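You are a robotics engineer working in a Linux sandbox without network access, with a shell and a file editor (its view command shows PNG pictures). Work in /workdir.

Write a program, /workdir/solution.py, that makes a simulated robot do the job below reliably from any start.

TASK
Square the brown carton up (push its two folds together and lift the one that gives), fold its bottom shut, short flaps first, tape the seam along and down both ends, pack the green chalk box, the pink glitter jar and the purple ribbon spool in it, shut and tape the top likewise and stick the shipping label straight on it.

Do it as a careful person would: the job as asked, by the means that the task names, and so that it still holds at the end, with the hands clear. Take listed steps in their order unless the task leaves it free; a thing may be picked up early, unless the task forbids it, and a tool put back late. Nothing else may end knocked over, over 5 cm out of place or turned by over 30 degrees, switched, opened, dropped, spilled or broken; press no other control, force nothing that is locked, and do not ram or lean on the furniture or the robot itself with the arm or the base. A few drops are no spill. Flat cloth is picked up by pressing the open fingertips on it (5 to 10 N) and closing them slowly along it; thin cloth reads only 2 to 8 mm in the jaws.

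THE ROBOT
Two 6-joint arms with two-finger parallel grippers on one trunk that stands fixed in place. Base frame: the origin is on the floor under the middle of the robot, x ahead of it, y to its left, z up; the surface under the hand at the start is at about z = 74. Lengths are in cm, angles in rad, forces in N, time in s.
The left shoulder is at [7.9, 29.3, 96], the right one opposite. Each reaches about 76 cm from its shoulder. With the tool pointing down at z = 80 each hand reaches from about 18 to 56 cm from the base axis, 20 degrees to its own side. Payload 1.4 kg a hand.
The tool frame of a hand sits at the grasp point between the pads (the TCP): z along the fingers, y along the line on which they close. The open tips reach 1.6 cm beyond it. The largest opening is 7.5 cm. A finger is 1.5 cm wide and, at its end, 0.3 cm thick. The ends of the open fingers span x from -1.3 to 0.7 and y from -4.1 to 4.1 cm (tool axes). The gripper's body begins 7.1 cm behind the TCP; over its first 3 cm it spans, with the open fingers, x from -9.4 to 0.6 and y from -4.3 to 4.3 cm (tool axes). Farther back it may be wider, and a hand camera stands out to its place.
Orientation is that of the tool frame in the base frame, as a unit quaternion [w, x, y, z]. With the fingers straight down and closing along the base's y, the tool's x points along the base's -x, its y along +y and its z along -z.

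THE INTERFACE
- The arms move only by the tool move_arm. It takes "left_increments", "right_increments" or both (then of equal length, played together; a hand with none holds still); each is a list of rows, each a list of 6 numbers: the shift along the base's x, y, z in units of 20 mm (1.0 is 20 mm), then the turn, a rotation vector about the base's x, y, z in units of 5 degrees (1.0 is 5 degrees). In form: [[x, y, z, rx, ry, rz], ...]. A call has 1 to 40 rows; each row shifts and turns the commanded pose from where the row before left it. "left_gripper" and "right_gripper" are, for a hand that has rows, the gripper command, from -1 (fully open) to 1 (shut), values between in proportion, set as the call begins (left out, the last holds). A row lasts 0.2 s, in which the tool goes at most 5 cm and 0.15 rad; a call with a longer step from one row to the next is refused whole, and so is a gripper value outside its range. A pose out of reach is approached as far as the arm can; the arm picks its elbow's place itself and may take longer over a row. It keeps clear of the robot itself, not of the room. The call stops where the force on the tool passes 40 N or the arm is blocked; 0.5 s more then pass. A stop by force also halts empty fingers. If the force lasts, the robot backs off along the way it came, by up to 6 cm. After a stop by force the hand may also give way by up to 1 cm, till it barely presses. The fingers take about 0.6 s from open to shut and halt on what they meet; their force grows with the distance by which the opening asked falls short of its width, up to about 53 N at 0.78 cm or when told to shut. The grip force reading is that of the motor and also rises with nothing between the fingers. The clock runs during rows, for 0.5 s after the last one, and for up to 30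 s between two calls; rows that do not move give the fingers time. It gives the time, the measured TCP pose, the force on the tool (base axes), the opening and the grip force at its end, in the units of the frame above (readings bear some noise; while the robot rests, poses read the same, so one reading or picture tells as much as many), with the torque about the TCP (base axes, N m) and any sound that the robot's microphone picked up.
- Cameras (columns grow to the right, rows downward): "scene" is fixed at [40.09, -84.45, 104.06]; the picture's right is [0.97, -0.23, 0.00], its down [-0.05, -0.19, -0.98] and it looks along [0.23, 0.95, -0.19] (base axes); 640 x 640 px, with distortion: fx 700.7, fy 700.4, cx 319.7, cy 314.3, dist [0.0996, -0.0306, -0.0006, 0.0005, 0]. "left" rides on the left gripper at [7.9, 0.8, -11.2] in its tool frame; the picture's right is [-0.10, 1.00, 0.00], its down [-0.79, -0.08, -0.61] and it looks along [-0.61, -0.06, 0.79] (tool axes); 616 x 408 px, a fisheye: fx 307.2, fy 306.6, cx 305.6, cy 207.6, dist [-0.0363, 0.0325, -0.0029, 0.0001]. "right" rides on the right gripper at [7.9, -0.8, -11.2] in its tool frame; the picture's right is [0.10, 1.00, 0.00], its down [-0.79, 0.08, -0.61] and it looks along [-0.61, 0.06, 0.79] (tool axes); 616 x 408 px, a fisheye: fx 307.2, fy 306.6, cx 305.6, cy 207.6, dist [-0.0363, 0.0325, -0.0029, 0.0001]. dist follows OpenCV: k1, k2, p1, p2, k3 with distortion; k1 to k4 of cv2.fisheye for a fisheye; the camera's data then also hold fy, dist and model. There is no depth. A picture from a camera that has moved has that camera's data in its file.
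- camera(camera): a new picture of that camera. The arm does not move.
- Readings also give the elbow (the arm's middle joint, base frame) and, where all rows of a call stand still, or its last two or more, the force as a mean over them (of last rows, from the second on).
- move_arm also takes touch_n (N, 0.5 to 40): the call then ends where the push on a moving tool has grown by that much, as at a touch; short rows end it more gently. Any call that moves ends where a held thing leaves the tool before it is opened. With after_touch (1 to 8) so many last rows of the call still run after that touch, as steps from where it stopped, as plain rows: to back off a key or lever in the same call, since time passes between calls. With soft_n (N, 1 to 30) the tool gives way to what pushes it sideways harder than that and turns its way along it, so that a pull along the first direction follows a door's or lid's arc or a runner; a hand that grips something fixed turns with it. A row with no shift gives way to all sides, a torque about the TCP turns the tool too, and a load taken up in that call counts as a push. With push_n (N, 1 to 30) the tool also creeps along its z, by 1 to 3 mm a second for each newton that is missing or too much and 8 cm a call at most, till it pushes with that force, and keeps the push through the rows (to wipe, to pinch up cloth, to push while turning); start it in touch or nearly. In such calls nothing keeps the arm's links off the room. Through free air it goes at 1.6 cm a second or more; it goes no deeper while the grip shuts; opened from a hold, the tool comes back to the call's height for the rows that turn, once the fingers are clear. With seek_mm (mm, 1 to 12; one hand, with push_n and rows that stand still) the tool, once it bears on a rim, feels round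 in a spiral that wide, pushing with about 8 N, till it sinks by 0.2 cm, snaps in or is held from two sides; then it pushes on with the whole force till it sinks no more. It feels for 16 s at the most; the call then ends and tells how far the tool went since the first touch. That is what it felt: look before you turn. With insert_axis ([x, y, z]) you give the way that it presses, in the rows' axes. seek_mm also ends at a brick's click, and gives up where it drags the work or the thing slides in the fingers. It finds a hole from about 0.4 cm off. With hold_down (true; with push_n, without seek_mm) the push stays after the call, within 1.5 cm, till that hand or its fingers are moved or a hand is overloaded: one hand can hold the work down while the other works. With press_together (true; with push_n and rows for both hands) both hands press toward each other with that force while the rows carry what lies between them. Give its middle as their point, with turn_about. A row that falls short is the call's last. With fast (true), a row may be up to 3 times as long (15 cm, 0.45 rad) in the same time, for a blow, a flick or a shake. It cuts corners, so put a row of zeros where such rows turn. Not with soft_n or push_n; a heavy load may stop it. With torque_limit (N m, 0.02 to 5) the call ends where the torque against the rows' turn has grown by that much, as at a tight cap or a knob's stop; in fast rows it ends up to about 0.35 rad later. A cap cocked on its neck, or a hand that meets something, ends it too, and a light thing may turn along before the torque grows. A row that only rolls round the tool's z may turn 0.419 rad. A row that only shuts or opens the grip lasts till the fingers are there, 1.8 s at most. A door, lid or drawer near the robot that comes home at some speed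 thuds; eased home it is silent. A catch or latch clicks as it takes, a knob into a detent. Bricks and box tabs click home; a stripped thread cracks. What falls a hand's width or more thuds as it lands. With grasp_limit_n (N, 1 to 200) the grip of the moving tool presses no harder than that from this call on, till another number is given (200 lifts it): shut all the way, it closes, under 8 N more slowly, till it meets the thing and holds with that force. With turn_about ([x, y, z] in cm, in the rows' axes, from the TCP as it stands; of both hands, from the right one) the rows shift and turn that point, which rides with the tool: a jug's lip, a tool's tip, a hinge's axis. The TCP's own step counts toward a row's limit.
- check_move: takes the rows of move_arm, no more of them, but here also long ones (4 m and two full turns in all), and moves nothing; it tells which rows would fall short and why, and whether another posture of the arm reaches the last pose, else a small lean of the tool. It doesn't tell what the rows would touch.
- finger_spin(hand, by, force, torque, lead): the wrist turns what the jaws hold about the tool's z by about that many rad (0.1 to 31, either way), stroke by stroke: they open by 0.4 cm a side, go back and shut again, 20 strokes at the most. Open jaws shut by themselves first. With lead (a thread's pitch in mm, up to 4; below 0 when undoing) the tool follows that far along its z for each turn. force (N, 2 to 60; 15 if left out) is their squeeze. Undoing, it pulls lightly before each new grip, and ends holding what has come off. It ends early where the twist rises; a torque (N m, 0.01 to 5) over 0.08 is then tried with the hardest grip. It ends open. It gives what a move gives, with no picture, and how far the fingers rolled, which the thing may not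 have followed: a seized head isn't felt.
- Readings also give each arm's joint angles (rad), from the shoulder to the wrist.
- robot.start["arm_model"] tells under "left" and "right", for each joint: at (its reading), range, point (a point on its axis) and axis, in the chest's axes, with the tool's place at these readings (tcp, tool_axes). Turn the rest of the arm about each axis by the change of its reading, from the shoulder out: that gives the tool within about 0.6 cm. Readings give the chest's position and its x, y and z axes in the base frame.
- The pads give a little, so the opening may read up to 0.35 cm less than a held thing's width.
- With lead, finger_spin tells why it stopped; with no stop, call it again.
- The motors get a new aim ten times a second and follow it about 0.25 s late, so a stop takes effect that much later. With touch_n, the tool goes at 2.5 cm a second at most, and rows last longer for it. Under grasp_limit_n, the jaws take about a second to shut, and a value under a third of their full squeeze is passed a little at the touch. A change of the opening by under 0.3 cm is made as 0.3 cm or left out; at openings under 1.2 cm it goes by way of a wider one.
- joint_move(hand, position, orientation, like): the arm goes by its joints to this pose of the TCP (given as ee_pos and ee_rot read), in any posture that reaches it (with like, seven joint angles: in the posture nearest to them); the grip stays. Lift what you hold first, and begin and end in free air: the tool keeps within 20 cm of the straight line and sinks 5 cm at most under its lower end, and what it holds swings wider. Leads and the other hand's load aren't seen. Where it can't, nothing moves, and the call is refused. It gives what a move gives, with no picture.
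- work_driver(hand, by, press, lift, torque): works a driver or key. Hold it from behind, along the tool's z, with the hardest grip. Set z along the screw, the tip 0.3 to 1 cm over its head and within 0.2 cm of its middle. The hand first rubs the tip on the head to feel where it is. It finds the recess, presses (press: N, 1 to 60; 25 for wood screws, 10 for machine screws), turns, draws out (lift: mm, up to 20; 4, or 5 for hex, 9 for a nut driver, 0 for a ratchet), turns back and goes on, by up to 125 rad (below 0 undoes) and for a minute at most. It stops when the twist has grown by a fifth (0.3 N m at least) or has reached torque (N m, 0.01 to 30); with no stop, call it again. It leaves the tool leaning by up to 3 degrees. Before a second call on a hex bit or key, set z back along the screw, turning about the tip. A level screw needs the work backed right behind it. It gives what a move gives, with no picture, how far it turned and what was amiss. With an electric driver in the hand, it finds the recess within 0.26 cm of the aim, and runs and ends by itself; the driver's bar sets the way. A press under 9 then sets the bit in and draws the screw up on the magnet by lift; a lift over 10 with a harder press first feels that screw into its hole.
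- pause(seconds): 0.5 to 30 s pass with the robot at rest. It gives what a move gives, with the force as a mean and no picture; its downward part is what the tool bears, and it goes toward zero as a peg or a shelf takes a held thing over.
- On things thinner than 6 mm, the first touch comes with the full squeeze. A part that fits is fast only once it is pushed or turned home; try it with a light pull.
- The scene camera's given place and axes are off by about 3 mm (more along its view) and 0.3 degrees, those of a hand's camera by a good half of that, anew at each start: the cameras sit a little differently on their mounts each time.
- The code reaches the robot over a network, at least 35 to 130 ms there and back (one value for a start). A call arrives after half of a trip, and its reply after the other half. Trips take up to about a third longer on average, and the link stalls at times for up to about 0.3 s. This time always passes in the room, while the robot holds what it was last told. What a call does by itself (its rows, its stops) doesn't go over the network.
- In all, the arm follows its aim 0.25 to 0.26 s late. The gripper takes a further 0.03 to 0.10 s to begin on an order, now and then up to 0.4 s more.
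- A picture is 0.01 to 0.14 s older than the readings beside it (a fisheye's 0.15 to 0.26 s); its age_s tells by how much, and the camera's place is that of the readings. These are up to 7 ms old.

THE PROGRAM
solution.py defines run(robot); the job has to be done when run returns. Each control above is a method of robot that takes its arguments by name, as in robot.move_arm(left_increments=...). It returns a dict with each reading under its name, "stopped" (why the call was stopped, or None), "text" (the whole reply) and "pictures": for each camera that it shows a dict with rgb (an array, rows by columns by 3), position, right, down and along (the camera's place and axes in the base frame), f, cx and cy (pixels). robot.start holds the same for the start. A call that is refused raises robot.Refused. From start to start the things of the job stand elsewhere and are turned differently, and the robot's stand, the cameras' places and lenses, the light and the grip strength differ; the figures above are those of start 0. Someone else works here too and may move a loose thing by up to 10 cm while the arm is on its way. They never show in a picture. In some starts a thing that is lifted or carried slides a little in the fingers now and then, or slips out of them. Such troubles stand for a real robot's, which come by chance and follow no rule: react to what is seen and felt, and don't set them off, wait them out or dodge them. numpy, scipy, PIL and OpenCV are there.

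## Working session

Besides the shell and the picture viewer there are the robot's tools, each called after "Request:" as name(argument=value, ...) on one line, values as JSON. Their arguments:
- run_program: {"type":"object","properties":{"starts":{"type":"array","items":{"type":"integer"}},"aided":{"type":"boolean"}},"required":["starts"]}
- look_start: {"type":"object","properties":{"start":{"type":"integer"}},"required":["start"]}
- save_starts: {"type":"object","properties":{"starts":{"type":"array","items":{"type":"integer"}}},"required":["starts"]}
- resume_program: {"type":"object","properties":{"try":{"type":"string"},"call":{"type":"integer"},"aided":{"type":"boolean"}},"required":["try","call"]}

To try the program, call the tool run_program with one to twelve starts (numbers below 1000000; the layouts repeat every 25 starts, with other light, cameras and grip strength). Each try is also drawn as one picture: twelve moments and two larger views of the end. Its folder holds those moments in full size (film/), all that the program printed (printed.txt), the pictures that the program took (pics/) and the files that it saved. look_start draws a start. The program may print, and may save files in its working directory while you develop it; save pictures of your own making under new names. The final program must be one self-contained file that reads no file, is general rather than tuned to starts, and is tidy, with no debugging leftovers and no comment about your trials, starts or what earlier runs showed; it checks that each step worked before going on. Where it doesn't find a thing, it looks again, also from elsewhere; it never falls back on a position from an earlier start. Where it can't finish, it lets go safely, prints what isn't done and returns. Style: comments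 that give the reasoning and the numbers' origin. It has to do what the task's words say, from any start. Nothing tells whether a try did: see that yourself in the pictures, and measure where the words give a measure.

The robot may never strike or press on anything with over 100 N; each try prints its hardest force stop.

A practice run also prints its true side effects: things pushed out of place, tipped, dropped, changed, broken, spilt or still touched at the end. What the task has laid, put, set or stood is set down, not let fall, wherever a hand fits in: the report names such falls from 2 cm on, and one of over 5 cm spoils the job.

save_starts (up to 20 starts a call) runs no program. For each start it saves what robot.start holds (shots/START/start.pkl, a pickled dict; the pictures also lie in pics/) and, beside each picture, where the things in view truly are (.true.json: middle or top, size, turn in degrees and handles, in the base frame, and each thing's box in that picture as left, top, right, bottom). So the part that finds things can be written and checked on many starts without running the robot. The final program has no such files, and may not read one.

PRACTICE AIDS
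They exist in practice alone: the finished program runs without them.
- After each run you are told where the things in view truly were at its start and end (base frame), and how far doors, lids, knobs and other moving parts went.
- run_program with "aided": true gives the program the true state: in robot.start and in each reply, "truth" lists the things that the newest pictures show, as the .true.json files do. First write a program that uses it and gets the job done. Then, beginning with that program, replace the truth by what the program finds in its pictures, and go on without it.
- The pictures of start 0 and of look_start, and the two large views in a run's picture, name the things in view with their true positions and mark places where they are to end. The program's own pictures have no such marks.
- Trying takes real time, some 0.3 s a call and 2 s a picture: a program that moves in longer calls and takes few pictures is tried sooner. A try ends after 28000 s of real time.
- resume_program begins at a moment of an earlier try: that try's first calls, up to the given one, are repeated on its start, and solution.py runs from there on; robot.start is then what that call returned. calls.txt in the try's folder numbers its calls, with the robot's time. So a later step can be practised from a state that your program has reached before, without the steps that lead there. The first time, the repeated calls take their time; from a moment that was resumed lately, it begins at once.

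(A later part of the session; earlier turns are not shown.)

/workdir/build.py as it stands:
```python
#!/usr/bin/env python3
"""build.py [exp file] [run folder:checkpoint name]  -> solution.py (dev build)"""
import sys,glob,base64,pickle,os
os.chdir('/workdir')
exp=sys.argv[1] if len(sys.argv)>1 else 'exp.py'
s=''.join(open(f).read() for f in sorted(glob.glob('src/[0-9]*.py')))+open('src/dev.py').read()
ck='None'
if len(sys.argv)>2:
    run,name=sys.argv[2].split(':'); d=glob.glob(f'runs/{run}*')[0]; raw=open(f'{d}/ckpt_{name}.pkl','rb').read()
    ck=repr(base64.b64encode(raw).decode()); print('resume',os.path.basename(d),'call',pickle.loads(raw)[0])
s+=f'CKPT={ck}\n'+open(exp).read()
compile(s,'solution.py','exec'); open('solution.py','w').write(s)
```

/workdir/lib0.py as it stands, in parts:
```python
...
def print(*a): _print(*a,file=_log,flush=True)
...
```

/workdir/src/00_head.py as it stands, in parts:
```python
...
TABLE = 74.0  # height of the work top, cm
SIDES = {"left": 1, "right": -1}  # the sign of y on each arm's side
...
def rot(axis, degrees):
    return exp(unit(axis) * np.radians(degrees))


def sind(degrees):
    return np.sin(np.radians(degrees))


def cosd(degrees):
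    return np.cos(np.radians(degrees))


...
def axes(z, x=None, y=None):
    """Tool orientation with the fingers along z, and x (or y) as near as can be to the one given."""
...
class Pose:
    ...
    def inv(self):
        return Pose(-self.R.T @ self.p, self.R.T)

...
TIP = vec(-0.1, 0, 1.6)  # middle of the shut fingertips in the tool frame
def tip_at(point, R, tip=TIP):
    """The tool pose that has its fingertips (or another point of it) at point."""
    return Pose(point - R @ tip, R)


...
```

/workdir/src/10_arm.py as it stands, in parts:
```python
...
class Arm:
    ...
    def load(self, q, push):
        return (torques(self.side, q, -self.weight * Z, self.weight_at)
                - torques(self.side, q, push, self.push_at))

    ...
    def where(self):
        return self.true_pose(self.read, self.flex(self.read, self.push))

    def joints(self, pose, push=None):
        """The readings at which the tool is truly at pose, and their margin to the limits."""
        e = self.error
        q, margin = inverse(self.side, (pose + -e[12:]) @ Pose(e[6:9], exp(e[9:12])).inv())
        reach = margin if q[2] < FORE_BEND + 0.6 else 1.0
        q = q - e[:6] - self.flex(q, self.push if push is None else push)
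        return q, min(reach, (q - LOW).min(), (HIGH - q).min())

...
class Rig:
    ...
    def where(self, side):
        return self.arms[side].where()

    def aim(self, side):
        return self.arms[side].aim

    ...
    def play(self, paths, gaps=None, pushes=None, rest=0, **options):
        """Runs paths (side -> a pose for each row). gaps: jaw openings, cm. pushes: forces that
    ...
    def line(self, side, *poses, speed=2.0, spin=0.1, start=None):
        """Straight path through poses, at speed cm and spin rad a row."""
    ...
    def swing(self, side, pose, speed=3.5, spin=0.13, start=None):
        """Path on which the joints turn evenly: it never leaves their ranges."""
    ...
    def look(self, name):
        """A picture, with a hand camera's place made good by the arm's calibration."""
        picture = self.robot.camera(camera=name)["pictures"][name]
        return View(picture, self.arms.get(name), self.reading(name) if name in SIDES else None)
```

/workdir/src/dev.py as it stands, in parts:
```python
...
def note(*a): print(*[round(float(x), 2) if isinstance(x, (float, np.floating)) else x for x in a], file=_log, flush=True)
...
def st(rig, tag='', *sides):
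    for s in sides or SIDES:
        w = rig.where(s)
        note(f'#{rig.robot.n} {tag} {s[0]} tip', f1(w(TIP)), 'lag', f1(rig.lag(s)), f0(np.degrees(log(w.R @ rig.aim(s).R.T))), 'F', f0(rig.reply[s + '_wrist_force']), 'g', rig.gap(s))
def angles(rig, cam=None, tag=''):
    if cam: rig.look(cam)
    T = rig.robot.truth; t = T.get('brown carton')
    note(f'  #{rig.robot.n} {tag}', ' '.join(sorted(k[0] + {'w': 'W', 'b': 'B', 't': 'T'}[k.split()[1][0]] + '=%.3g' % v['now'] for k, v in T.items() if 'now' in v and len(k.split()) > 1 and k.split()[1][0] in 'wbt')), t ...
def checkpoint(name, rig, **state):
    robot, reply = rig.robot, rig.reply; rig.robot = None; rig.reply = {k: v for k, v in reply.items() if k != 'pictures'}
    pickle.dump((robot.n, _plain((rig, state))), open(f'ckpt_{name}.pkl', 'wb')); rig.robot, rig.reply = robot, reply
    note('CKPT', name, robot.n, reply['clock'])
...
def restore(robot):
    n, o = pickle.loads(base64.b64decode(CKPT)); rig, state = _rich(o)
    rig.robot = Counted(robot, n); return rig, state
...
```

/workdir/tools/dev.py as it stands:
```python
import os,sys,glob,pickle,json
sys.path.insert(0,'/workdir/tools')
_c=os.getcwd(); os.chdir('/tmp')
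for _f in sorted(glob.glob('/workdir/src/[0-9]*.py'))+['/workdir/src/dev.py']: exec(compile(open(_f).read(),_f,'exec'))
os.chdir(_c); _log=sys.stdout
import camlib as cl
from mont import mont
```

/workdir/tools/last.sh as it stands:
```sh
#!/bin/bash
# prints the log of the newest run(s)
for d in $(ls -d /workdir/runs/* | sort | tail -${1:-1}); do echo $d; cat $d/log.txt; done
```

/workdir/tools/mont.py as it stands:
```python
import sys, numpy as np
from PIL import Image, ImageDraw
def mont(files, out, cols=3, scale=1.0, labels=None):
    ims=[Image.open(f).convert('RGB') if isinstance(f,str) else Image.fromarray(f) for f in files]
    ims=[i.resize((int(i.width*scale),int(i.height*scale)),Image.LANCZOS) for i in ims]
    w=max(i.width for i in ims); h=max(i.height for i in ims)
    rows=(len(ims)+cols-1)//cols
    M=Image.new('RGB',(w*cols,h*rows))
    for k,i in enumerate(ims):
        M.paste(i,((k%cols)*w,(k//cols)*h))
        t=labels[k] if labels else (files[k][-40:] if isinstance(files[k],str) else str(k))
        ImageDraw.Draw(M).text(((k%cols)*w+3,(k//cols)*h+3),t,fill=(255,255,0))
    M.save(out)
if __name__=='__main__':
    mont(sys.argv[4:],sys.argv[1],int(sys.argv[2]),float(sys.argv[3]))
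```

View /workdir/start0/pics/000_scene.png

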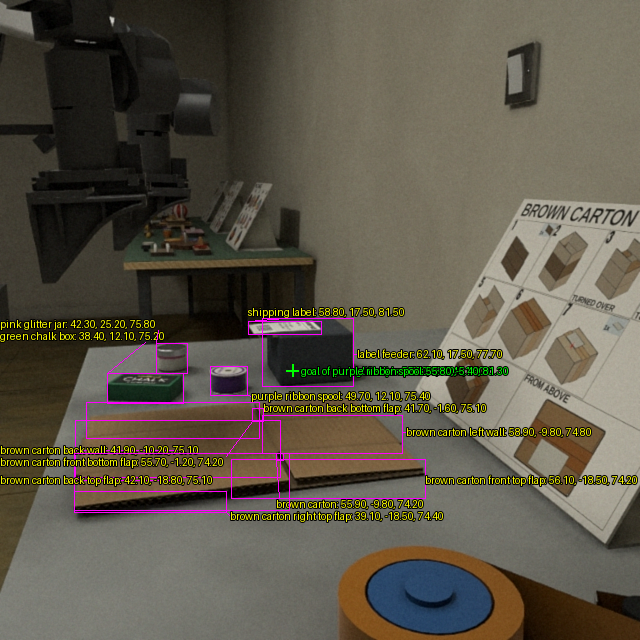

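```bash
cd /workdir && python3 -c "
import json
d=json.load(open('shots/8/pics/000_scene.true.json'))
for t in (d if isinstance(d,list) else d.get('things',d)): print(t)
"; cat lib0.py | head -150; ls runs/010_start8 runs/010_start8/pics; cat runs/010_start8/log.txt | head -60
```

```text
{'name': 'brown carton', 'centre': [47.0, -15.0, 74.2], 'size': [20.0, 10.1, 0.4], 'yaw': -90.0, 'tilt': 0, 'foot_top_z': [74.0, 74.3]}
{'name': 'green chalk box', 'centre': [43.2, 24.5, 75.2], 'size': [8.8, 5.2, 2.4], 'yaw': 86.0, 'tilt': 0, 'foot_top_z': [74.0, 76.4], 'box': [85, 205, 145, 246]}
{'name': 'brown carton inside', 'top': [42.5, -15.0, 81.3], 'size': [18.8, 12.8], 'yaw': -90.0}
{'name': 'pink glitter jar', 'centre': [36.2, 15.4, 75.8], 'size': [4.6, 4.6, 3.6], 'yaw': -156.0, 'tilt': 0, 'foot_top_z': [74.0, 77.6], 'box': [108, 261, 141, 292]}
{'name': 'purple ribbon spool', 'centre': [64.9, 1.5, 75.4], 'size': [5.2, 5.2, 2.8], 'yaw': -24.0, 'tilt': 0, 'foot_top_z': [74.0, 76.8], 'box': [278, 188, 308, 222]}
{'name': 'shipping label', 'centre': [58.8, 12.5, 81.5], 'size': [6.2, 10.0, 0.0], 'yaw': -90.0, 'tilt': 0, 'foot_top_z': [81.4, 81.6], 'box': [185, 146, 251, 210]}
{'name': 'brown carton left bottom flap', 'centre': [38.8, -12.0, 74.8], 'handles': [[36.0, -14.2, 74.9]], 'moves': 'turns', 'axis': [0.0, -1.0, 0.03], 'pivot': [42.3, -12.0, 74.8], 'now': 0.0, 'shut_open': [90.0, 0.0], 'box': [242, 340, 300, 405]}
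{'name': 'brown carton front bottom flap', 'centre': [38.4, -15.0, 74.2], 'handles': [[35.6, -11.8, 74.2]], 'moves': 'turns', 'axis': [0.0, 1.0, 0.0], 'pivot': [41.9, -15.0, 74.2], 'now': 0.0, 'shut_open': [90.0, 0.0], 'box': [243, 374, 301, 430]}
{'name': 'brown carton left wall', 'centre': [47.0, -12.0, 74.8], 'moves': 'turns', 'axis': [-1.0, 0.0, 0.0], 'pivot': [47.0, -19.0, 74.9], 'now': 2.0, 'shut_open': [90.0, 0.0], 'box': [241, 282, 337, 373]}
{'name': 'brown carton back bottom flap', 'centre': [38.4, -29.0, 75.1], 'handles': [[35.6, -32.2, 75.1]], 'moves': 'turns', 'axis': [0.0, -1.0, 0.0], 'pivot': [41.9, -29.0, 75.1], 'now': 0.0, 'shut_open': [90.0, 0.0], 'box': [275, 376, 395, 486]}
{'name': 'brown carton back wall', 'centre': [47.0, -29.0, 75.1], 'moves': 'turns', 'axis': [-1.0, 0.0, 0.0], 'pivot': [47.0, -39.0, 74.9], 'now': 178.0, 'shut_open': [90.0, 0.0], 'box': [300, 328, 434, 452]}
{'name': 'brown carton left top flap', 'centre': [55.2, -12.0, 74.8], 'handles': [[58.0, -12.0, 74.8]], 'moves': 'turns', 'axis': [0.0, 1.0, -0.03], 'pivot': [51.7, -12.0, 74.8], 'now': 0.0, 'shut_open': [90.0, 0.0], 'box': [276, 254, 361, 330]}
{'name': 'label feeder', 'centre': [62.1, 12.5, 77.7], 'size': [12.0, 11.8, 7.5], 'yaw': -90.0, 'tilt': 0, 'foot_top_z': [74.0, 81.5], 'box': [186, 122, 282, 223]}
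{'name': 'brown carton front top flap', 'centre': [55.6, -15.0, 74.2], 'handles': [[58.4, -15.0, 74.2]], 'moves': 'turns', 'axis': [0.0, -1.0, 0.0], 'pivot': [52.1, -15.0, 74.2], 'now': 0.0, 'shut_open': [90.0, 0.0], 'box': [302, 253, 364, 329]}
{'name': 'brown carton back top flap', 'centre': [55.6, -29.0, 75.1], 'handles': [[58.4, -29.0, 75.1]], 'moves': 'turns', 'axis': [0.0, 1.0, 0.0], 'pivot': [52.1, -29.0, 75.1], 'now': 0.0, 'shut_open': [90.0, 0.0], 'box': [340, 299, 457, 401]}
import numpy as np, cv2, time, pickle, sys
from scipy.spatial.transform import Rotation as Ro
np.set_printoptions(precision=2, suppress=True, linewidth=200)
_log=open('log.txt','w')
_print=print
def print(*a): _print(*a,file=_log,flush=True)
A=lambda *a: np.array(a,float)
def quat2R(q): return Ro.from_quat([q[1],q[2],q[3],q[0]]).as_matrix()
def rv(v): return Ro.from_rotvec(v).as_matrix()
def logR(R): return Ro.from_matrix(R).as_rotvec()
def Rz(d): return rv([0,0,np.radians(d)])
def Ry(d): return rv([0,np.radians(d),0])
def Rx(d): return rv([np.radians(d),0,0])
def unit(v): v=np.asarray(v,float); return v/np.linalg.norm(v)
DOWN=np.diag([-1.,1.,-1.])
def frame(z,x=None,y=None):
    z=unit(z)
    if x is not None:
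        x=np.asarray(x,float); x=unit(x-z*(x@z)); y=np.cross(z,x)
    else:
        y=np.asarray(y,float); y=unit(y-z*(y@z)); x=np.cross(y,z)
    return np.column_stack([x,y,z])
def pose(r,s): return np.array(r[s+'_ee_pos'],float), quat2R(r[s+'_ee_rot'])
SG={'left':1,'right':-1}
LO=A(-2.583,-1.536,0.035,-1.536,0.035,-2.059); HI=A(3.019,2.059,3.054,1.536,3.107,2.059)
R0=np.array([[0,0,1.],[0,1,0],[-1,0,0]])
LF=np.hypot(24.5,6); DF=np.arctan2(6,24.5)
def ik(s,p,R):
    """joint angles and least margin (rad) to the limits; negative if out of reach"""
    g=SG[s]; W=np.asarray(p,float)-16.63*R[:,2]-4.4*R[:,0]
    dx,dy=W[0]-6,W[1]-30*g; a=np.arctan2(dy,dx)
    c,sn=np.cos(a),np.sin(a)
    M=np.array([[c,sn,0],[-sn,c,0],[0,0,1]])@R@R0.T
    be=np.arcsin(np.clip(M[1,0],-1,1)); ph=np.arctan2(-M[2,0],M[0,0]); ga=np.arctan2(-M[1,2],M[1,1])
    if ph<-np.pi/2: ph+=2*np.pi
    r=np.hypot(dx,dy)-2-7.4*np.cos(ph); h=W[2]-96+7.4*np.sin(ph); d=np.hypot(r,h)
    ce=(d*d-26.4**2-LF**2)/(2*26.4*LF); e=np.arccos(np.clip(ce,-1,1))
    q2=np.arctan2(r,h)-np.arctan2(LF*np.sin(e),26.4+LF*np.cos(e)); q3=e+DF
    q=A(-g*a,q2,q3,ph+np.pi/2-q2-q3,np.pi/2+g*be,-g*ga)
    return q,min((q-LO).min(),(HI-q).min(),(26.4+LF-d)/10)
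def fk(s,q,links=False):
    g=SG[s]; a=-g*q[0]; Ra=rv([0,0,a]); o=A(6,30*g,96)
    S=A(2,0,0); E=S+26.4*A(np.sin(q[1]),0,np.cos(q[1])); t=q[1]+q[2]-DF
    J=E+LF*A(np.sin(t),0,np.cos(t)); ph=q[1]+q[2]+q[3]-np.pi/2
    W=J+7.4*A(np.cos(ph),0,-np.sin(ph))
    R=Ra@rv([0,ph,0])@rv([0,0,g*(q[4]-np.pi/2)])@rv([-g*q[5],0,0])@R0
    W=o+Ra@W; p=W+16.63*R[:,2]+4.4*R[:,0]
    return (p,R,[o+Ra@S,o+Ra@E,o+Ra@J,W]) if links else (p,R)
def jq(r,s): return np.delete(np.array(r[s+'_joint angles']),2)

f1=lambda v:' '.join('%.1f'%x for x in v)
f0=lambda v:'('+' '.join('%d'%round(x) for x in v)+')'
class Bot:
    def __init__(b,robot,cmd=None):
        b.robot=robot; b.r=robot.start
        if 'clock' not in b.r: b.r=robot.pause(seconds=0.5)
        b.cmd={s:pose(b.r,s) for s in SG}; b.quiet=False; b.rec=[]
        if cmd: b.cmd.update(cmd)
    def pose(b,s): return pose(b.r,s)
    def play(b,paths,grips={},tag='',**kw):
        """paths: side -> list of (p,R), one a row"""
        n=max(len(v) for v in paths.values())
        for i0 in range(0,n,40):
            args=dict(kw); i1=min(n,i0+40)
            for s,P in paths.items():
                P=list(P)+[P[-1]]*(n-len(P)); rows=[]; p0,Q=b.cmd[s]; worst=(9,None)
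                for p,R in P[i0:i1]:
                    rows.append([float(x) for x in np.r_[(np.asarray(p)-p0)/2,np.degrees(logR(R@Q.T))/5]]); p0,Q=np.array(p,float),R
                    q,m=ik(s,p,R)
                    if m<worst[0]: worst=(m,q)
                if worst[0]<0.02: print('   !! margin',s,round(worst[0],2),worst[1])
                args[s+'_increments']=rows; b.cmd[s]=(p0,Q)
                if grips.get(s) is not None: args[s+'_gripper']=float(grips[s])
            b.r=r=b.robot.move_arm(**args)
            b.rec.append(({k:v for k,v in r.items() if k not in ('pictures','text')},dict(b.cmd))); pickle.dump(b.rec,open('rec.pkl','wb'))
            why=r['stopped'] or ' '.join(k[:5]+' '+str(v) for k,v in r.items() if 'out of reach' in k)
            b.why=why
            if why:
                print('   stopped:',why[:130])
                for s in paths: b.cmd[s]=pose(r,s)
                break
        if not b.quiet:
            for s in paths:
                p,R=pose(r,s)
                print(f"{r['clock']:.0f} {tag} {s[0]}",f1(p),'e',f1(p-b.cmd[s][0]),f0(np.degrees(logR(R@b.cmd[s][1].T))),'F',f0(r[s+'_wrist_force']),'g',r[s+'_finger_gap'],r.get('sound',''))
        return r
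    def line(b,s,p,R=None,v=2.5,w=0.1,n=None,start=None):
        p0,Q=start or b.cmd[s]; p=p0 if p is None else np.asarray(p,float); R=Q if R is None else R
        a=logR(R@Q.T); n=n or int(max(1,np.ceil(np.linalg.norm(p-p0)/v),np.ceil(np.linalg.norm(a)/w)))
        return [(p0+(p-p0)*k/n,rv(a*k/n)@Q) for k in range(1,n+1)]
    def jline(b,s,p,R,v=3.0,w=0.12,start=None):
        q0,_=ik(s,*(start or b.cmd[s])); q1,m=ik(s,p,R)
        if m<0: print('   !! unreachable',s,p,q1)
        P=[fk(s,q0+(q1-q0)*k/20) for k in range(21)]
        n=max(max(np.linalg.norm(P[k+1][0]-P[k][0])/v,np.linalg.norm(logR(P[k+1][1]@P[k][1].T))/w) for k in range(20))*20
        n=max(1,int(np.ceil(n)))
        return [fk(s,q0+(q1-q0)*k/n) for k in range(1,n+1)]
    def go(b,s,p,R=None,g=None,v=2.5,w=0.1,tag='',**kw): return b.play({s:b.line(s,p,R,v,w)},{s:g},tag,**kw)
    def jgo(b,s,p,R,g=None,tag='',**kw): return b.play({s:b.jline(s,p,R)},{s:g},tag,**kw)
    def by(b,s,d,**kw): return b.go(s,b.cmd[s][0]+np.asarray(d,float),**kw)
    def grip(b,s,g,n=2,tag='grip',**kw): return b.play({s:[b.cmd[s]]*n},{s:g},tag,**kw)
    def cam(b,c):
        r=b.robot.camera(camera=c); b.truth={t['name'].replace('brown carton ',''):t for t in r.get('truth') or []}
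        return r['pictures'][c]
    def angles(b,c='scene'):
        if c: b.cam(c)
        else: b.truth={t['name'].replace('brown carton ',''):t for t in b.r.get('truth') or []}
        t=b.truth.get('brown carton')
        print('   ',' '.join(sorted(k[0]+{'w':'W','b':'B','t':'T'}[k.split()[1][0]]+'=%.3g'%v['now'] for k,v in b.truth.items() if 'now' in v)), t and (t['centre'],t['yaw'],t['tilt']))
    def settle(b,s,p,n=2,tol=0.15):
        for _ in range(n):
            e=np.asarray(p)-b.pose(s)[0]
            if np.linalg.norm(e)<tol: break
            b.by(s,e*0.9,tag='settle')
def T(tip,R): return np.asarray(tip,float)-1.6*R[:,2]
def gap2g(w): return 1-2*w/7.5
KP=A(80,80,80,10,10,10)
def jac(s,q):
    p,R=fk(s,q); J=np.zeros((6,6))
    for i in range(6):
        d=q.copy(); d[i]+=1e-5; p1,R1=fk(s,d); J[:3,i]=(p1-p)/100/1e-5; J[3:,i]=logR(R1@R.T)/1e-5
    return J
def loaded(s,p,R,F,at=(0,0,1.6)):
    q,_=ik(s,p,R); F=np.asarray(F,float)
    return fk(s,q+jac(s,q).T@np.r_[F,np.cross(R@np.asarray(at,float)/100,F)]/KP)
runs/010_start8:
calls.txt
film
film.png
log.txt
pics
printed.txt
rec.pkl
solution.py

runs/010_start8/pics:
000_left.json
000_left.png
000_right.json
000_right.png
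000_scene.json
000_scene.png
004_scene.json
004_scene.png
014_left.json
014_left.png
015_right.json
015_right.png
030_left.json
030_left.png
031_right.json
031_right.png
046_left.json
046_left.png
047_right.json
047_right.png
058_left.json
058_left.png
059_right.json
059_right.png
062_scene.json
062_scene.png
4  l 47.1 -2.6 78.5 e 0.3 0.3 0.4 (0 0 0) F (0 1 0) g 0.0 
4  r 47.0 -41.7 78.6 e 0.2 -0.0 0.5 (-1 0 0) F (-9 7 2) g 0.0 
6  l 46.9 -2.9 74.5 e 0.1 0.3 1.3 (0 0 0) F (-5 4 5) g 0.0 
6  r 47.2 -41.5 75.9 e 0.4 0.1 2.3 (1 -1 0) F (-6 4 7) g 0.0 
h 0.3 [ 0.05  1.48 -0.04]
15  l 46.9 -3.2 74.4 e 2.2 0.3 2.5 (-3 -2 1) F (2 7 7) g 0.0 
15  r 47.4 -39.3 76.3 e 0.8 -3.7 -1.1 (-8 -5 1) F (-9 -2 2) g 0.0 
    bB=0 bT=0 bW=178 fB=0 fT=0 lB=0 lT=0 lW=2 ([46.5, -14.7, 74.5], -88.0, 1)
18  l 47.0 -3.0 74.5 e 2.9 3.9 0.3 (3 0 5) F (-1 18 8) g 0.0 
18  r 47.4 -38.5 76.7 e 1.4 -7.7 -3.1 (-16 -11 2) F (-7 -13 1) g 0.0 
    bB=0 bT=0 bW=178 fB=0 fT=-0 lB=0 lT=0 lW=2 ([46.6, -14.2, 74.6], -89.0, 1)
h 0.5 [ 0.04  1.55 -0.06]
29  l 47.1 -2.8 74.4 e 2.5 0.7 2.5 (-3 -2 2) F (1 7 8) g 0.0 
29  r 47.4 -39.0 76.5 e 0.8 -3.5 -1.0 (-8 -4 1) F (4 -9 0) g 0.0 
    bB=0 bT=0 bW=178 fB=0 fT=-0 lB=0 lT=0 lW=2 rB=-0 rW=2 ([47.1, -14.2, 74.3], -90.0, 0)
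32  l 47.0 -3.0 74.5 e 2.9 3.9 0.3 (3 0 5) F (0 16 10) g 0.0 
32  r 47.3 -38.6 76.4 e 1.4 -7.9 -3.3 (-17 -11 2) F (-8 -13 1) g 0.0 
    bB=0 bT=0 bW=178 fB=0 fT=-0 lB=0 lT=0 lW=2 rB=-0 rW=2 ([47.1, -14.2, 74.3], -90.0, 0)
h 0.7 [-0.16  1.9  -0.06]
44  l 47.1 -2.8 74.4 e 2.5 0.8 2.5 (-3 -2 2) F (1 7 8) g 0.0 
44  r 47.2 -38.8 76.4 e 0.8 -3.6 -1.0 (-8 -4 1) F (-7 -4 2) g 0.0 
    bB=0 bT=0 bW=178 fB=0 fT=0 lB=0 lT=0 lW=2 rB=-0 rW=2 ([46.9, -14.2, 74.4], -89.0, 1)
46  l 47.1 -2.9 74.5 e 2.9 4.0 0.3 (3 0 5) F (0 16 8) g 0.0 
46  r 47.2 -38.4 76.4 e 1.6 -7.9 -3.3 (-17 -11 2) F (2 -20 -2) g 0.0 
    bB=0 bT=0 bW=178 fB=0 fT=0 lB=0 lT=0 lW=2 rB=-0 rW=2 ([47.0, -14.1, 74.5], -89.0, 1)
h 0.9 [-0.18  2.29 -0.07]
56  l 47.2 -2.7 74.4 e 2.5 0.8 2.5 (-2 -2 2) F (0 8 8) g 0.0 
56  r 47.0 -38.7 75.9 e 0.7 -3.9 -1.5 (-8 -4 0) F (5 -12 -2) g 0.0 
    bB=0 bT=0 bW=178 fB=0 fT=0 lB=0 lT=0 lW=2 rB=-0 rW=2 ([47.0, -14.1, 74.3], -89.0, 0)
58  l 47.1 -2.8 74.5 e 3.0 4.1 0.3 (3 0 6) F (0 16 9) g 0.0 
58  r 47.1 -38.3 76.2 e 1.5 -8.2 -3.5 (-18 -11 2) F (2 -20 -1) g 0.0 
    bB=0 bT=0 bW=178 fB=0 fT=-0 lB=0 lT=0 lW=2 rB=-0 rW=2 ([47.0, -14.1, 74.3], -89.0, 0)
    bB=0 bT=0 bW=178 fB=0 fT=-0 lB=0 lT=0 lW=2 rB=-0 rW=2 ([47.1, -14.1, 74.2], -89.0, 0)
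```

```bash
cd /workdir && cat > exp.py <<'EOF'
def run(robot):
    rig,S=restore(robot); C=S['carton']; u=C.R[:,0]; v=C.R[:,1]
    note('clock',robot.start.get('clock'))
    t=50
    R={'left':axes(-u*cosd(t)-Z*sind(t),x=v),'right':axes(u*cosd(t)-Z*sind(t),x=v)}
    def P(s,x,z): return tip_at(C((x,0,z)),R[s])
    for s,x in (('left',19),('right',-19)): note(s,rig.arms[s].joints(P(s,x,1)))
    rig.play({'left':rig.swing('left',P('left',19,6)),'right':rig.swing('right',P('right',-19,6))},{'left':0,'right':0})
    def both(xl,zl,xr,zr,F=0,speed=0.5,rest=0):
        rig.play({'left':rig.line('left',P('left',xl,zl),speed=speed),'right':rig.line('right',P('right',xr,zr),speed=speed)},None,{'left':-u*F,'right':u*F},rest=rest)
    both(18.5,1.5,-18.5,1.5,speed=1); both(18.5,-0.6,-18.5,-0.6,speed=0.4); st(rig,'table')
    z0={s:rig.where(s)(TIP)[2]-TABLE for s in SIDES}
    checkpoint('tab',rig,carton=C,z0=z0)
    for h in (0.4,0.7,0.2):
        both(18.5,z0['left']+0.3,-18.5,z0['right']+h+0.5); both(17.6,z0['left']-0.1,-17.6,z0['right']+h,speed=0.3); st(rig,'near')
        both(17,z0['left']-0.1,-17,z0['right']+h,F=4,speed=0.15); st(rig,'touch'); rig.look('right'); rig.look('left')
        for F in (12,20,28):
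            rig.play({s:[rig.aim(s)]*5 for s in SIDES},None,{'left':-u*F,'right':u*F}); st(rig,'F%d'%F); angles(rig,'scene' if F==12 else None)
        both(17,z0['left']-0.1,-16.8,z0['right']+h+2,F=28,speed=0.4); st(rig,'lift'); angles(rig); rig.look('right')
        both(17,z0['left']-0.1,-17,z0['right']+h,F=28,speed=0.4)
        rig.play({s:[rig.aim(s)]*5 for s in SIDES},None,{'left':-u*0,'right':u*0}); angles(rig)
EOF
./build.py exp.py 013:cal
```

```text
resume 013_start8 call 38
```

Request:
resume_program(try="013_start8", call=38, aided=true)

```text
start 8: the program ran to its end; ended at 119 s after 42 calls; force stops 0; side effects: prize carton back is still touched; picture: runs/014_start8/film.png
truly, at the start (base frame, cm): brown carton middle [47.0, -15.0, 74.2], turned -90.0 degrees; green chalk box middle [43.2, 24.5, 75.2], turned 86.0 degrees; brown carton inside top [42.5, -15.0, 81.3], turned -90.0 degrees; pink glitter jar middle [36.2, 15.4, 75.8], turned -156.0 degrees; purple ribbon spool middle [64.9, 1.5, 75.4], turned -24.0 degrees; shipping label middle [58.8, 12.5, 81.5], turned -90.0 degrees; brown carton left bottom flap middle [38.8, -12.0, 74.8], turned to 0.0 degrees (shut 90.0, open 0.0); brown carton front bottom flap middle [38.4, -15.0, 74.2], turned to 0.0 degrees (shut 90.0, open 0.0); brown carton left wall middle [47.0, -12.0, 74.8], turned to 2.0 degrees (shut 90.0, open 0.0); brown carton back bottom flap middle [38.4, -29.0, 75.1], turned to 0.0 degrees (shut 90.0, open 0.0); brown carton back wall middle [47.0, -29.0, 75.1], turned to 178.0 degrees (shut 90.0, open 0.0); brown carton left top flap middle [55.2, -12.0, 74.8], turned to 0.0 degrees (shut 90.0, open 0.0); label feeder middle [62.1, 12.5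, 77.7], turned -90.0 degrees; brown carton front top flap middle [55.6, -15.0, 74.2], turned to 0.0 degrees (shut 90.0, open 0.0); brown carton back top flap middle [55.6, -29.0, 75.1], turned to 0.0 degrees (shut 90.0, open 0.0)
truly, at the end (base frame, cm): brown carton middle [47.2, -17.5, 74.4], turned -91.0 degrees; green chalk box middle [43.2, 24.5, 75.2], turned 86.0 degrees; brown carton inside top [42.7, -17.6, 81.6], turned -91.0 degrees; pink glitter jar middle [36.2, 15.4, 75.8], turned -156.0 degrees; purple ribbon spool middle [64.9, 1.5, 75.4], turned -24.0 degrees; shipping label middle [58.8, 12.5, 81.5], turned -90.0 degrees; brown carton right wall middle [46.7, -34.5, 74.3], turned to 2.0 degrees (shut 90.0, open 0.0); brown carton back wall middle [46.8, -31.5, 75.0], turned to 178.0 degrees (shut 90.0, open 0.0); brown carton right bottom flap middle [38.5, -34.3, 74.3], turned to 0.0 degrees (shut 90.0, open 0.0); brown carton left wall middle [47.3, -14.5, 75.1], turned to 2.0 degrees (shut 90.0, open 0.0); brown carton back bottom flap middle [38.2, -31.3, 75.0], turned to 0.0 degrees (shut 90.0, open 0.0); brown carton back top flap middle [55.4, -31.7, 75.0], turned to 0.0 degrees (shut 90.0, open 0.0); brown carton left bottom flap middle [39.0, -14.3, 75.1], turned to 0.0 degrees (shut 90.0, open 0.0); brown carton left top flap middle [55.5, -14.7, 75.1], turned to 0.0 degrees (shut 90.0, open 0.0); brown carton front bottom flap middle [38.5, -17.3, 74.4], turned to 0.0 degrees (shut 90.0, open 0.0); brown carton front top flap middle [55.8, -17.7, 74.4], turned to 0.0 degrees (shut 90.0, open 0.0)
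truly, parts that move: brown carton left bottom flap turns from 90 (shut) to 0 (open) degrees: 0 at the start, 0 to 0 on the way, 0 at the end; brown carton front bottom flap turns from 90 (shut) to 0 (open) degrees: 0 at the start, 0 to 0 on the way, 0 at the end; brown carton left wall turns from 90 (shut) to 0 (open) degrees: 2 at the start, 2 to 2 on the way, 2 at the end; brown carton back bottom flap turns from 90 (shut) to 0 (open) degrees: 0 at the start, 0 to 0 on the way, 0 at the end; brown carton back wall turns from 90 (shut) to 0 (open) degrees: 178 at the start, 178 to 178 on the way, 178 at the end; brown carton left top flap turns from 90 (shut) to 0 (open) degrees: 0 at the start, 0 to 0 on the way, 0 at the end; brown carton front top flap turns from 90 (shut) to 0 (open) degrees: 0 at the start, 0 to 0 on the way, 0 at the end; brown carton back top flap turns from 90 (shut) to 0 (open) degrees: 0 at the start, 0 to 0 on the way, 0 at the end
```

```bash
cd /workdir && tools/last.sh
```

```text
/workdir/runs/014_start8
clock 65.4
left (array([0.42, 1.19, 1.03, 0.67, 0.94, 0.55]), np.float64(0.8655585204544822))
right (array([-0.48,  1.48,  0.41,  1.63,  0.92, -0.65]), np.float64(-0.0921046905543923))
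  !! margin 38 right -0.28 [-0.48  1.47  0.24  1.81  0.92 -0.65]
  !! margin 39 right -0.21 [-0.47  1.44  0.34  1.75  0.92 -0.65]
  !! margin 40 right -0.04 [-0.47  1.43  0.51  1.58  0.92 -0.64]
#41 table l tip 48.1 -4.0 73.8 lag 0.0 -0.1 0.4 (0 0 0) F (-6 4 6) g 0.0
#41 table r tip 48.4 -41.0 74.8 lag 0.9 -0.0 1.4 (0 -2 0) F (-5 3 5) g 0.0
CKPT tab 41 74.1
  !! margin 41 right -0.05 [-0.47  1.42  0.5   1.59  0.92 -0.64]
  !! margin 42 right -0.03 [-0.46  1.41  0.54  1.57  0.92 -0.64]
#43 near l tip 48.1 -4.9 73.8 lag 0.1 -0.1 0.1 (0 0 0) F (-1 2 1) g 0.0
#43 near r tip 47.4 -39.8 75.0 lag -0.1 0.3 -0.2 (1 0 0) F (8 -5 -3) g 0.0
#44 touch l tip 47.6 -6.8 74.3 lag -0.4 -1.3 0.6 (-1 0 -1) F (-5 4 0) g 0.0
#44 touch r tip 47.4 -37.5 75.6 lag -0.1 1.9 0.5 (3 1 0) F (-1 0 0) g 0.0
#47 F12 l tip 46.9 -10.8 76.7 lag -1.2 -5.4 3.0 (-10 -2 -5) F (-7 3 1) g 0.0
#47 F12 r tip 48.0 -34.2 76.9 lag 0.5 5.2 1.7 (9 2 -1) F (5 -3 -1) g 0.0
  #48  bB=0 bT=0 bW=178 fB=0 fT=0 lB=0 lT=0 lW=2 rB=0 rW=2 ([46.7, -17.8, 74.2], -88.0, 0)
#49 F20 l tip 45.7 -14.0 79.4 lag -2.4 -8.5 5.7 (-16 -4 -9) F (7 -3 -2) g 0.0
#49 F20 r tip 48.6 -31.0 77.3 lag 1.1 8.4 2.2 (15 3 -2) F (-9 5 2) g 0.0
  #49  bB=0 bT=0 bW=178 fB=0 fT=0 lB=0 lT=0 lW=2 rB=0 rW=2 ([46.7, -17.8, 74.2], -88.0, 0)
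#50 F28 l tip 43.9 -17.0 82.1 lag -4.1 -11.5 8.4 (-23 -4 -14) F (-5 3 0) g 0.0
#50 F28 r tip 49.2 -28.0 78.1 lag 1.7 11.4 2.9 (21 3 -4) F (-6 2 1) g 0.0
  #50  bB=0 bT=0 bW=178 fB=0 fT=0 lB=0 lT=0 lW=2 rB=0 rW=2 ([46.7, -17.8, 74.2], -88.0, 0)
  !! margin 50 right 0.01 [-0.41  1.31  0.69  1.53  0.88 -0.6 ]
#51 lift l tip 44.0 -17.0 82.2 lag -4.0 -11.5 8.5 (-23 -4 -14) F (0 0 -1) g 0.0
#51 lift r tip 49.8 -28.0 79.6 lag 2.3 11.2 2.4 (20 1 -3) F (2 -2 -2) g 0.0
  #51  bB=0 bT=0 bW=178 fB=0 fT=0 lB=0 lT=0 lW=2 rB=0 rW=2 ([46.7, -17.8, 74.2], -88.0, 0)
  #54  bB=0 bT=0 bW=178 fB=0 fT=0 lB=0 lT=0 lW=2 ([46.5, -18.2, 74.3], -87.0, 1)
  !! margin 54 right -0.06 [-0.47  1.42  0.5   1.6   0.92 -0.64]
  !! margin 55 right -0.04 [-0.47  1.41  0.54  1.58  0.92 -0.64]
#56 near l tip 48.4 -5.0 73.8 lag 0.3 -0.2 0.1 (-1 0 0) F (-4 2 2) g 0.0
#56 near r tip 47.5 -40.1 75.3 lag -0.0 -0.0 -0.2 (0 0 0) F (8 -4 -2) g 0.0
#57 touch l tip 47.7 -6.9 74.2 lag -0.4 -1.4 0.5 (-2 0 -1) F (-7 3 2) g 0.0
#57 touch r tip 47.4 -37.5 76.0 lag -0.2 1.9 0.5 (3 1 -1) F (8 -5 -2) g 0.0
#60 F12 l tip 47.0 -10.8 76.8 lag -1.0 -5.4 3.1 (-10 -2 -5) F (2 0 0) g 0.0
#60 F12 r tip 48.1 -34.3 77.1 lag 0.6 5.2 1.7 (9 2 -1) F (-10 6 2) g 0.0
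  #61  bB=0 bT=0 bW=178 fB=0 fT=0 lB=0 lT=0 lW=2 rB=0 rW=2 ([47.1, -17.7, 74.2], -91.0, 0)
#62 F20 l tip 45.8 -14.0 79.5 lag -2.3 -8.6 5.7 (-16 -4 -9) F (-4 3 0) g 0.0
#62 F20 r tip 48.7 -31.2 77.5 lag 1.2 8.3 2.0 (15 2 -2) F (1 -2 -1) g 0.0
  #62  bB=0 bT=0 bW=178 fB=0 fT=0 lB=0 lT=0 lW=2 rB=0 rW=2 ([47.1, -17.7, 74.2], -91.0, 0)
#63 F28 l tip 43.8 -16.8 81.8 lag -4.2 -11.4 8.1 (-22 -4 -14) F (-6 4 0) g 0.0
#63 F28 r tip 49.4 -28.1 78.4 lag 1.8 11.3 2.9 (20 3 -4) F (5 -4 -1) g 0.0
  #63  bB=0 bT=0 bW=178 fB=0 fT=0 lB=0 lT=0 lW=2 rB=0 rW=2 ([47.1, -17.7, 74.2], -91.0, 0)
  !! margin 63 right 0.0 [-0.41  1.31  0.68  1.54  0.88 -0.6 ]
#64 lift l tip 43.8 -16.8 81.9 lag -4.2 -11.4 8.2 (-22 -4 -14) F (-1 0 -1) g 0.0
#64 lift r tip 50.0 -28.2 80.1 lag 2.4 11.1 2.6 (20 1 -3) F (5 -4 -2) g 0.0
  #64  bB=0 bT=0 bW=178 fB=0 fT=0 lB=0 lT=0 lW=2 rB=0 rW=2 ([47.1, -17.7, 74.2], -91.0, 0)
  !! margin 65 right 0.01 [-0.42  1.31  0.68  1.53  0.88 -0.6 ]
  #67  bB=0 bT=0 bW=178 fB=0 fT=0 lB=0 lT=0 lW=2 ([47.1, -17.7, 74.2], -91.0, 0)
  !! margin 67 right -0.05 [-0.47  1.43  0.51  1.58  0.92 -0.64]
  !! margin 68 right -0.03 [-0.47  1.41  0.54  1.56  0.92 -0.64]
#69 near l tip 48.3 -4.9 73.8 lag 0.3 -0.1 0.1 (0 0 0) F (-5 2 2) g 0.0
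#69 near r tip 47.7 -40.3 75.1 lag 0.2 -0.3 0.1 (0 -1 0) F (6 -4 0) g 0.0
#70 touch l tip 47.9 -7.0 74.4 lag -0.1 -1.6 0.7 (-2 -1 -1) F (-5 2 1) g 0.0
#70 touch r tip 47.3 -37.5 75.5 lag -0.2 2.0 0.5 (4 2 -1) F (-3 1 -1) g 0.0
#73 F12 l tip 46.8 -10.7 76.5 lag -1.3 -5.2 2.8 (-9 -2 -5) F (-1 1 -1) g 0.0
#73 F12 r tip 47.9 -34.1 76.8 lag 0.4 5.3 1.8 (10 2 -1) F (-8 5 2) g 0.0
  #74  bB=0 bT=0 bW=178 fB=0 fT=0 lB=0 lT=0 lW=2 rB=0 rW=2 ([47.2, -17.4, 74.2], -92.0, 0)
#75 F20 l tip 45.6 -14.0 79.2 lag -2.4 -8.5 5.4 (-16 -3 -9) F (0 1 -1) g 0.0
#75 F20 r tip 48.7 -31.1 77.6 lag 1.2 8.3 2.6 (15 2 -2) F (1 0 1) g 0.0
  #75  bB=0 bT=0 bW=178 fB=0 fT=0 lB=0 lT=0 lW=2 rB=0 rW=2 ([47.2, -17.4, 74.2], -92.0, 0)
#76 F28 l tip 43.9 -16.9 82.0 lag -4.1 -11.4 8.3 (-22 -5 -14) F (4 -2 -1) g 0.0
#76 F28 r tip 48.9 -28.0 77.7 lag 1.4 11.4 2.7 (21 4 -4) F (8 -4 -3) g 0.0
  #76  bB=0 bT=0 bW=178 fB=0 fT=0 lB=0 lT=0 lW=2 rB=0 rW=2 ([47.2, -17.4, 74.2], -92.0, 0)
#77 lift l tip 43.9 -16.9 82.0 lag -4.1 -11.4 8.3 (-22 -5 -14) F (2 -1 -2) g 0.0
#77 lift r tip 49.7 -28.0 79.6 lag 2.1 11.3 2.6 (21 2 -3) F (10 -6 -3) g 0.0
  #77  bB=0 bT=0 bW=178 fB=0 fT=0 lB=0 lT=0 lW=2 rB=0 rW=2 ([47.2, -17.4, 74.2], -92.0, 0)
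  #80  bB=0 bT=0 bW=178 fB=0 fT=0 lB=0 lT=0 lW=2 ([47.2, -17.5, 74.4], -91.0, 1)
```

```bash
cd /workdir && ls runs/014_start8/pics | head -20; python3 tools/mont.py view/a.png 2 1 runs/014_start8/pics/045_right.png runs/014_start8/pics/046_left.png
```

```text
057_right.json
057_right.png
058_left.json
058_left.png
060_scene.json
060_scene.png
065_right.json
065_right.png
072_right.json
072_right.png
073_left.json
073_left.png
075_scene.json
075_scene.png
080_right.json
080_right.png
087_right.json
087_right.png
088_left.json
088_left.pngTraceback (most recent call last):
  File "/workdir/tools/mont.py", line 15, in <module>
    mont(sys.argv[4:],sys.argv[1],int(sys.argv[2]),float(sys.argv[3]))
    ~~~~^^^^^^^^^^^^^^^^^^^^^^^^^^^^^^^^^^^^^^^^^^^^^^^^^^^^^^^^^^^^^^
  File "/workdir/tools/mont.py", line 4, in mont
    ims=[Image.open(f).convert('RGB') if isinstance(f,str) else Image.fromarray(f) for f in files]
         ~~~~~~~~~~^^^
    fp = builtins.open(filename, "rb")
FileNotFoundError: [Errno 2] No such file or directory: 'runs/014_start8/pics/045_right.png'
```

```bash
cd /workdir && cat runs/014_start8/calls.txt | sed -n 36,52p; python3 tools/mont.py view/a.png 2 1 runs/014_start8/pics/057_right.png runs/014_start8/pics/058_left.png
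```

```text
36 58.9 s move_arm
37 58.9 s camera
38 65.4 s move_arm
39 70.6 s move_arm
40 72.3 s move_arm
41 74.1 s move_arm
42 75.7 s move_arm
43 77.1 s move_arm
44 78.7 s move_arm
45 78.7 s camera
46 78.8 s camera
47 80.5 s move_arm
48 80.5 s camera
49 82.2 s move_arm
50 83.8 s move_arm
51 85.6 s move_arm
52 85.7 s camera
```

View /workdir/view/a.png

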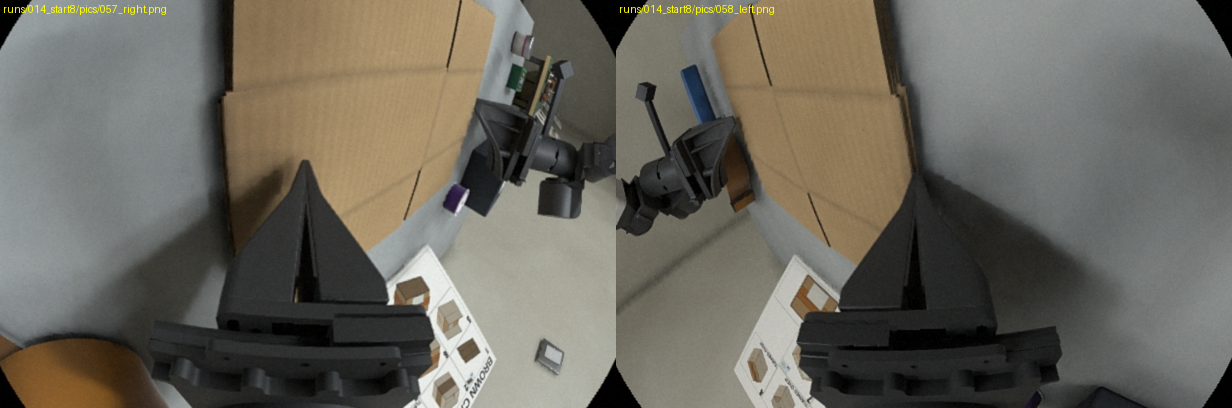

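```bash
cd /workdir
cat > exp.py <<'EOF'
def run(robot):
    rig,S=restore(robot); C=S['carton']; u=C.R[:,0]; v=C.R[:,1]
    t=45
    R={'left':rot(Z,20)@axes(-u*cosd(t)-Z*sind(t),x=v),'right':rot(Z,-30)@axes(u*cosd(t)-Z*sind(t),x=v)}
    def P(s,x,z): return tip_at(C((x,0,z)),R[s])
    for s,x in (('left',19),('right',-19)): note(s,rig.arms[s].joints(P(s,x,1)))
    rig.play({'left':rig.swing('left',P('left',19,6)),'right':rig.swing('right',P('right',-19,6))},{'left':0,'right':0.6})
    def both(xl,zl,xr,zr,F=0,speed=0.5,rest=0,g=None):
        rig.play({'left':rig.line('left',P('left',xl,zl),speed=speed),'right':rig.line('right',P('right',xr,zr),speed=speed)},{'right':g},{'left':-u*F,'right':u*F},rest=rest)
    for g in (0.6,1.0,0.3):
        both(19.5,2,-19.5,2,speed=1,g=g,rest=3); both(19,-0.6,-19,-0.6,speed=0.4); st(rig,'table')
        z0={s:rig.where(s)(TIP)[2]-TABLE for s in SIDES}; zl,zr=z0['left']-0.4,z0['right']-0.4
        both(15.5,zl,-15.5,zr,speed=0.3); st(rig,'touch'); rig.look('right'); rig.look('left')
        x={s:C.inv()(rig.where(s)(TIP))[0] for s in SIDES}
        both(x['left'],zl,x['right'],zr,F=8,speed=0.3); st(rig,'F8');  angles(rig,'scene')
        for F in (16,24,30):
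            rig.play({s:[rig.aim(s)]*5 for s in SIDES},None,{'left':-u*F,'right':u*F}); st(rig,'F%d'%F); angles(rig)
        both(x['left'],zl,x['right']+0.2,zr+2.5,F=30,speed=0.4); st(rig,'lift'); angles(rig); rig.look('right'); rig.look('left')
        if rig.robot.truth['left wall']['now']>5: return
        both(x['left'],zl,x['right'],zr,F=30,speed=0.4)
        rig.play({s:[rig.aim(s)]*5 for s in SIDES},None,{'left':-u*0,'right':u*0}); angles(rig)
EOF
./build.py exp.py 013:cal
```

```text
resume 013_start8 call 38
```

Request:
resume_program(try="013_start8", call=38, aided=true)

```text
start 8: the program ran to its end; ended at 129 s after 46 calls; force stops 0; side effects: prize carton back is still touched; picture: runs/015_start8/film.png
truly, at the start (base frame, cm): brown carton middle [47.0, -15.0, 74.2], turned -90.0 degrees; green chalk box middle [43.2, 24.5, 75.2], turned 86.0 degrees; brown carton inside top [42.5, -15.0, 81.3], turned -90.0 degrees; pink glitter jar middle [36.2, 15.4, 75.8], turned -156.0 degrees; purple ribbon spool middle [64.9, 1.5, 75.4], turned -24.0 degrees; shipping label middle [58.8, 12.5, 81.5], turned -90.0 degrees; brown carton left bottom flap middle [38.8, -12.0, 74.8], turned to 0.0 degrees (shut 90.0, open 0.0); brown carton front bottom flap middle [38.4, -15.0, 74.2], turned to 0.0 degrees (shut 90.0, open 0.0); brown carton left wall middle [47.0, -12.0, 74.8], turned to 2.0 degrees (shut 90.0, open 0.0); brown carton back bottom flap middle [38.4, -29.0, 75.1], turned to 0.0 degrees (shut 90.0, open 0.0); brown carton back wall middle [47.0, -29.0, 75.1], turned to 178.0 degrees (shut 90.0, open 0.0); brown carton left top flap middle [55.2, -12.0, 74.8], turned to 0.0 degrees (shut 90.0, open 0.0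); label feeder middle [62.1, 12.5, 77.7], turned -90.0 degrees; brown carton front top flap middle [55.6, -15.0, 74.2], turned to 0.0 degrees (shut 90.0, open 0.0); brown carton back top flap middle [55.6, -29.0, 75.1], turned to 0.0 degrees (shut 90.0, open 0.0)
truly, at the end (base frame, cm): brown carton middle [43.5, -27.5, 74.2], turned -71.0 degrees; green chalk box middle [43.2, 24.5, 75.2], turned 86.0 degrees; brown carton inside top [39.3, -29.0, 81.4], turned -71.0 degrees; pink glitter jar middle [36.2, 15.4, 75.8], turned -156.0 degrees; purple ribbon spool middle [64.9, 1.5, 75.4], turned -24.0 degrees; shipping label middle [58.8, 12.5, 81.5], turned -90.0 degrees; brown carton back wall middle [48.0, -40.8, 75.0], turned to 178.0 degrees (shut 90.0, open 0.0); brown carton back bottom flap middle [39.8, -43.5, 75.0], turned to 0.2 degrees (shut 90.0, open 0.0); brown carton back top flap middle [56.2, -38.0, 75.0], turned to 0.1 degrees (shut 90.0, open 0.0); brown carton front bottom flap middle [35.3, -30.3, 74.2], turned to 0.1 degrees (shut 90.0, open 0.0); brown carton left wall middle [42.5, -24.7, 74.8], turned to 2.0 degrees (shut 90.0, open 0.0); brown carton front top flap middle [51.7, -24.8, 74.2], turned to 0.1 degrees (shut 90.0, open 0.0); brown carton left bottom flap middle [34.7, -27.3, 74.8], turned to 0.3 degrees (shut 90.0, open 0.0); brown carton left top flap middle [50.4, -22.0, 74.8], turned to 0.2 degrees (shut 90.0, open 0.0); blue tape gun middle [53.3, -56.0, 76.9], turned 4.0 degrees; label feeder middle [62.1, 12.5, 77.7], turned -90.0 degrees
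truly, parts that move: brown carton left bottom flap turns from 90 (shut) to 0 (open) degrees: 0 at the start, 0 to 0.3 on the way, 0.3 at the end; brown carton front bottom flap turns from 90 (shut) to 0 (open) degrees: 0 at the start, 0 to 0.1 on the way, 0.1 at the end; brown carton left wall turns from 90 (shut) to 0 (open) degrees: 2 at the start, 2 to 2 on the way, 2 at the end; brown carton back bottom flap turns from 90 (shut) to 0 (open) degrees: 0 at the start, 0 to 0.2 on the way, 0.2 at the end; brown carton back wall turns from 90 (shut) to 0 (open) degrees: 178 at the start, 178 to 178 on the way, 178 at the end; brown carton left top flap turns from 90 (shut) to 0 (open) degrees: 0 at the start, 0 to 0.2 on the way, 0.2 at the end; brown carton front top flap turns from 90 (shut) to 0 (open) degrees: 0 at the start, 0 to 0.1 on the way, 0.1 at the end; brown carton back top flap turns from 90 (shut) to 0 (open) degrees: 0 at the start, 0 to 0.1 on the way, 0.1 at the end
```

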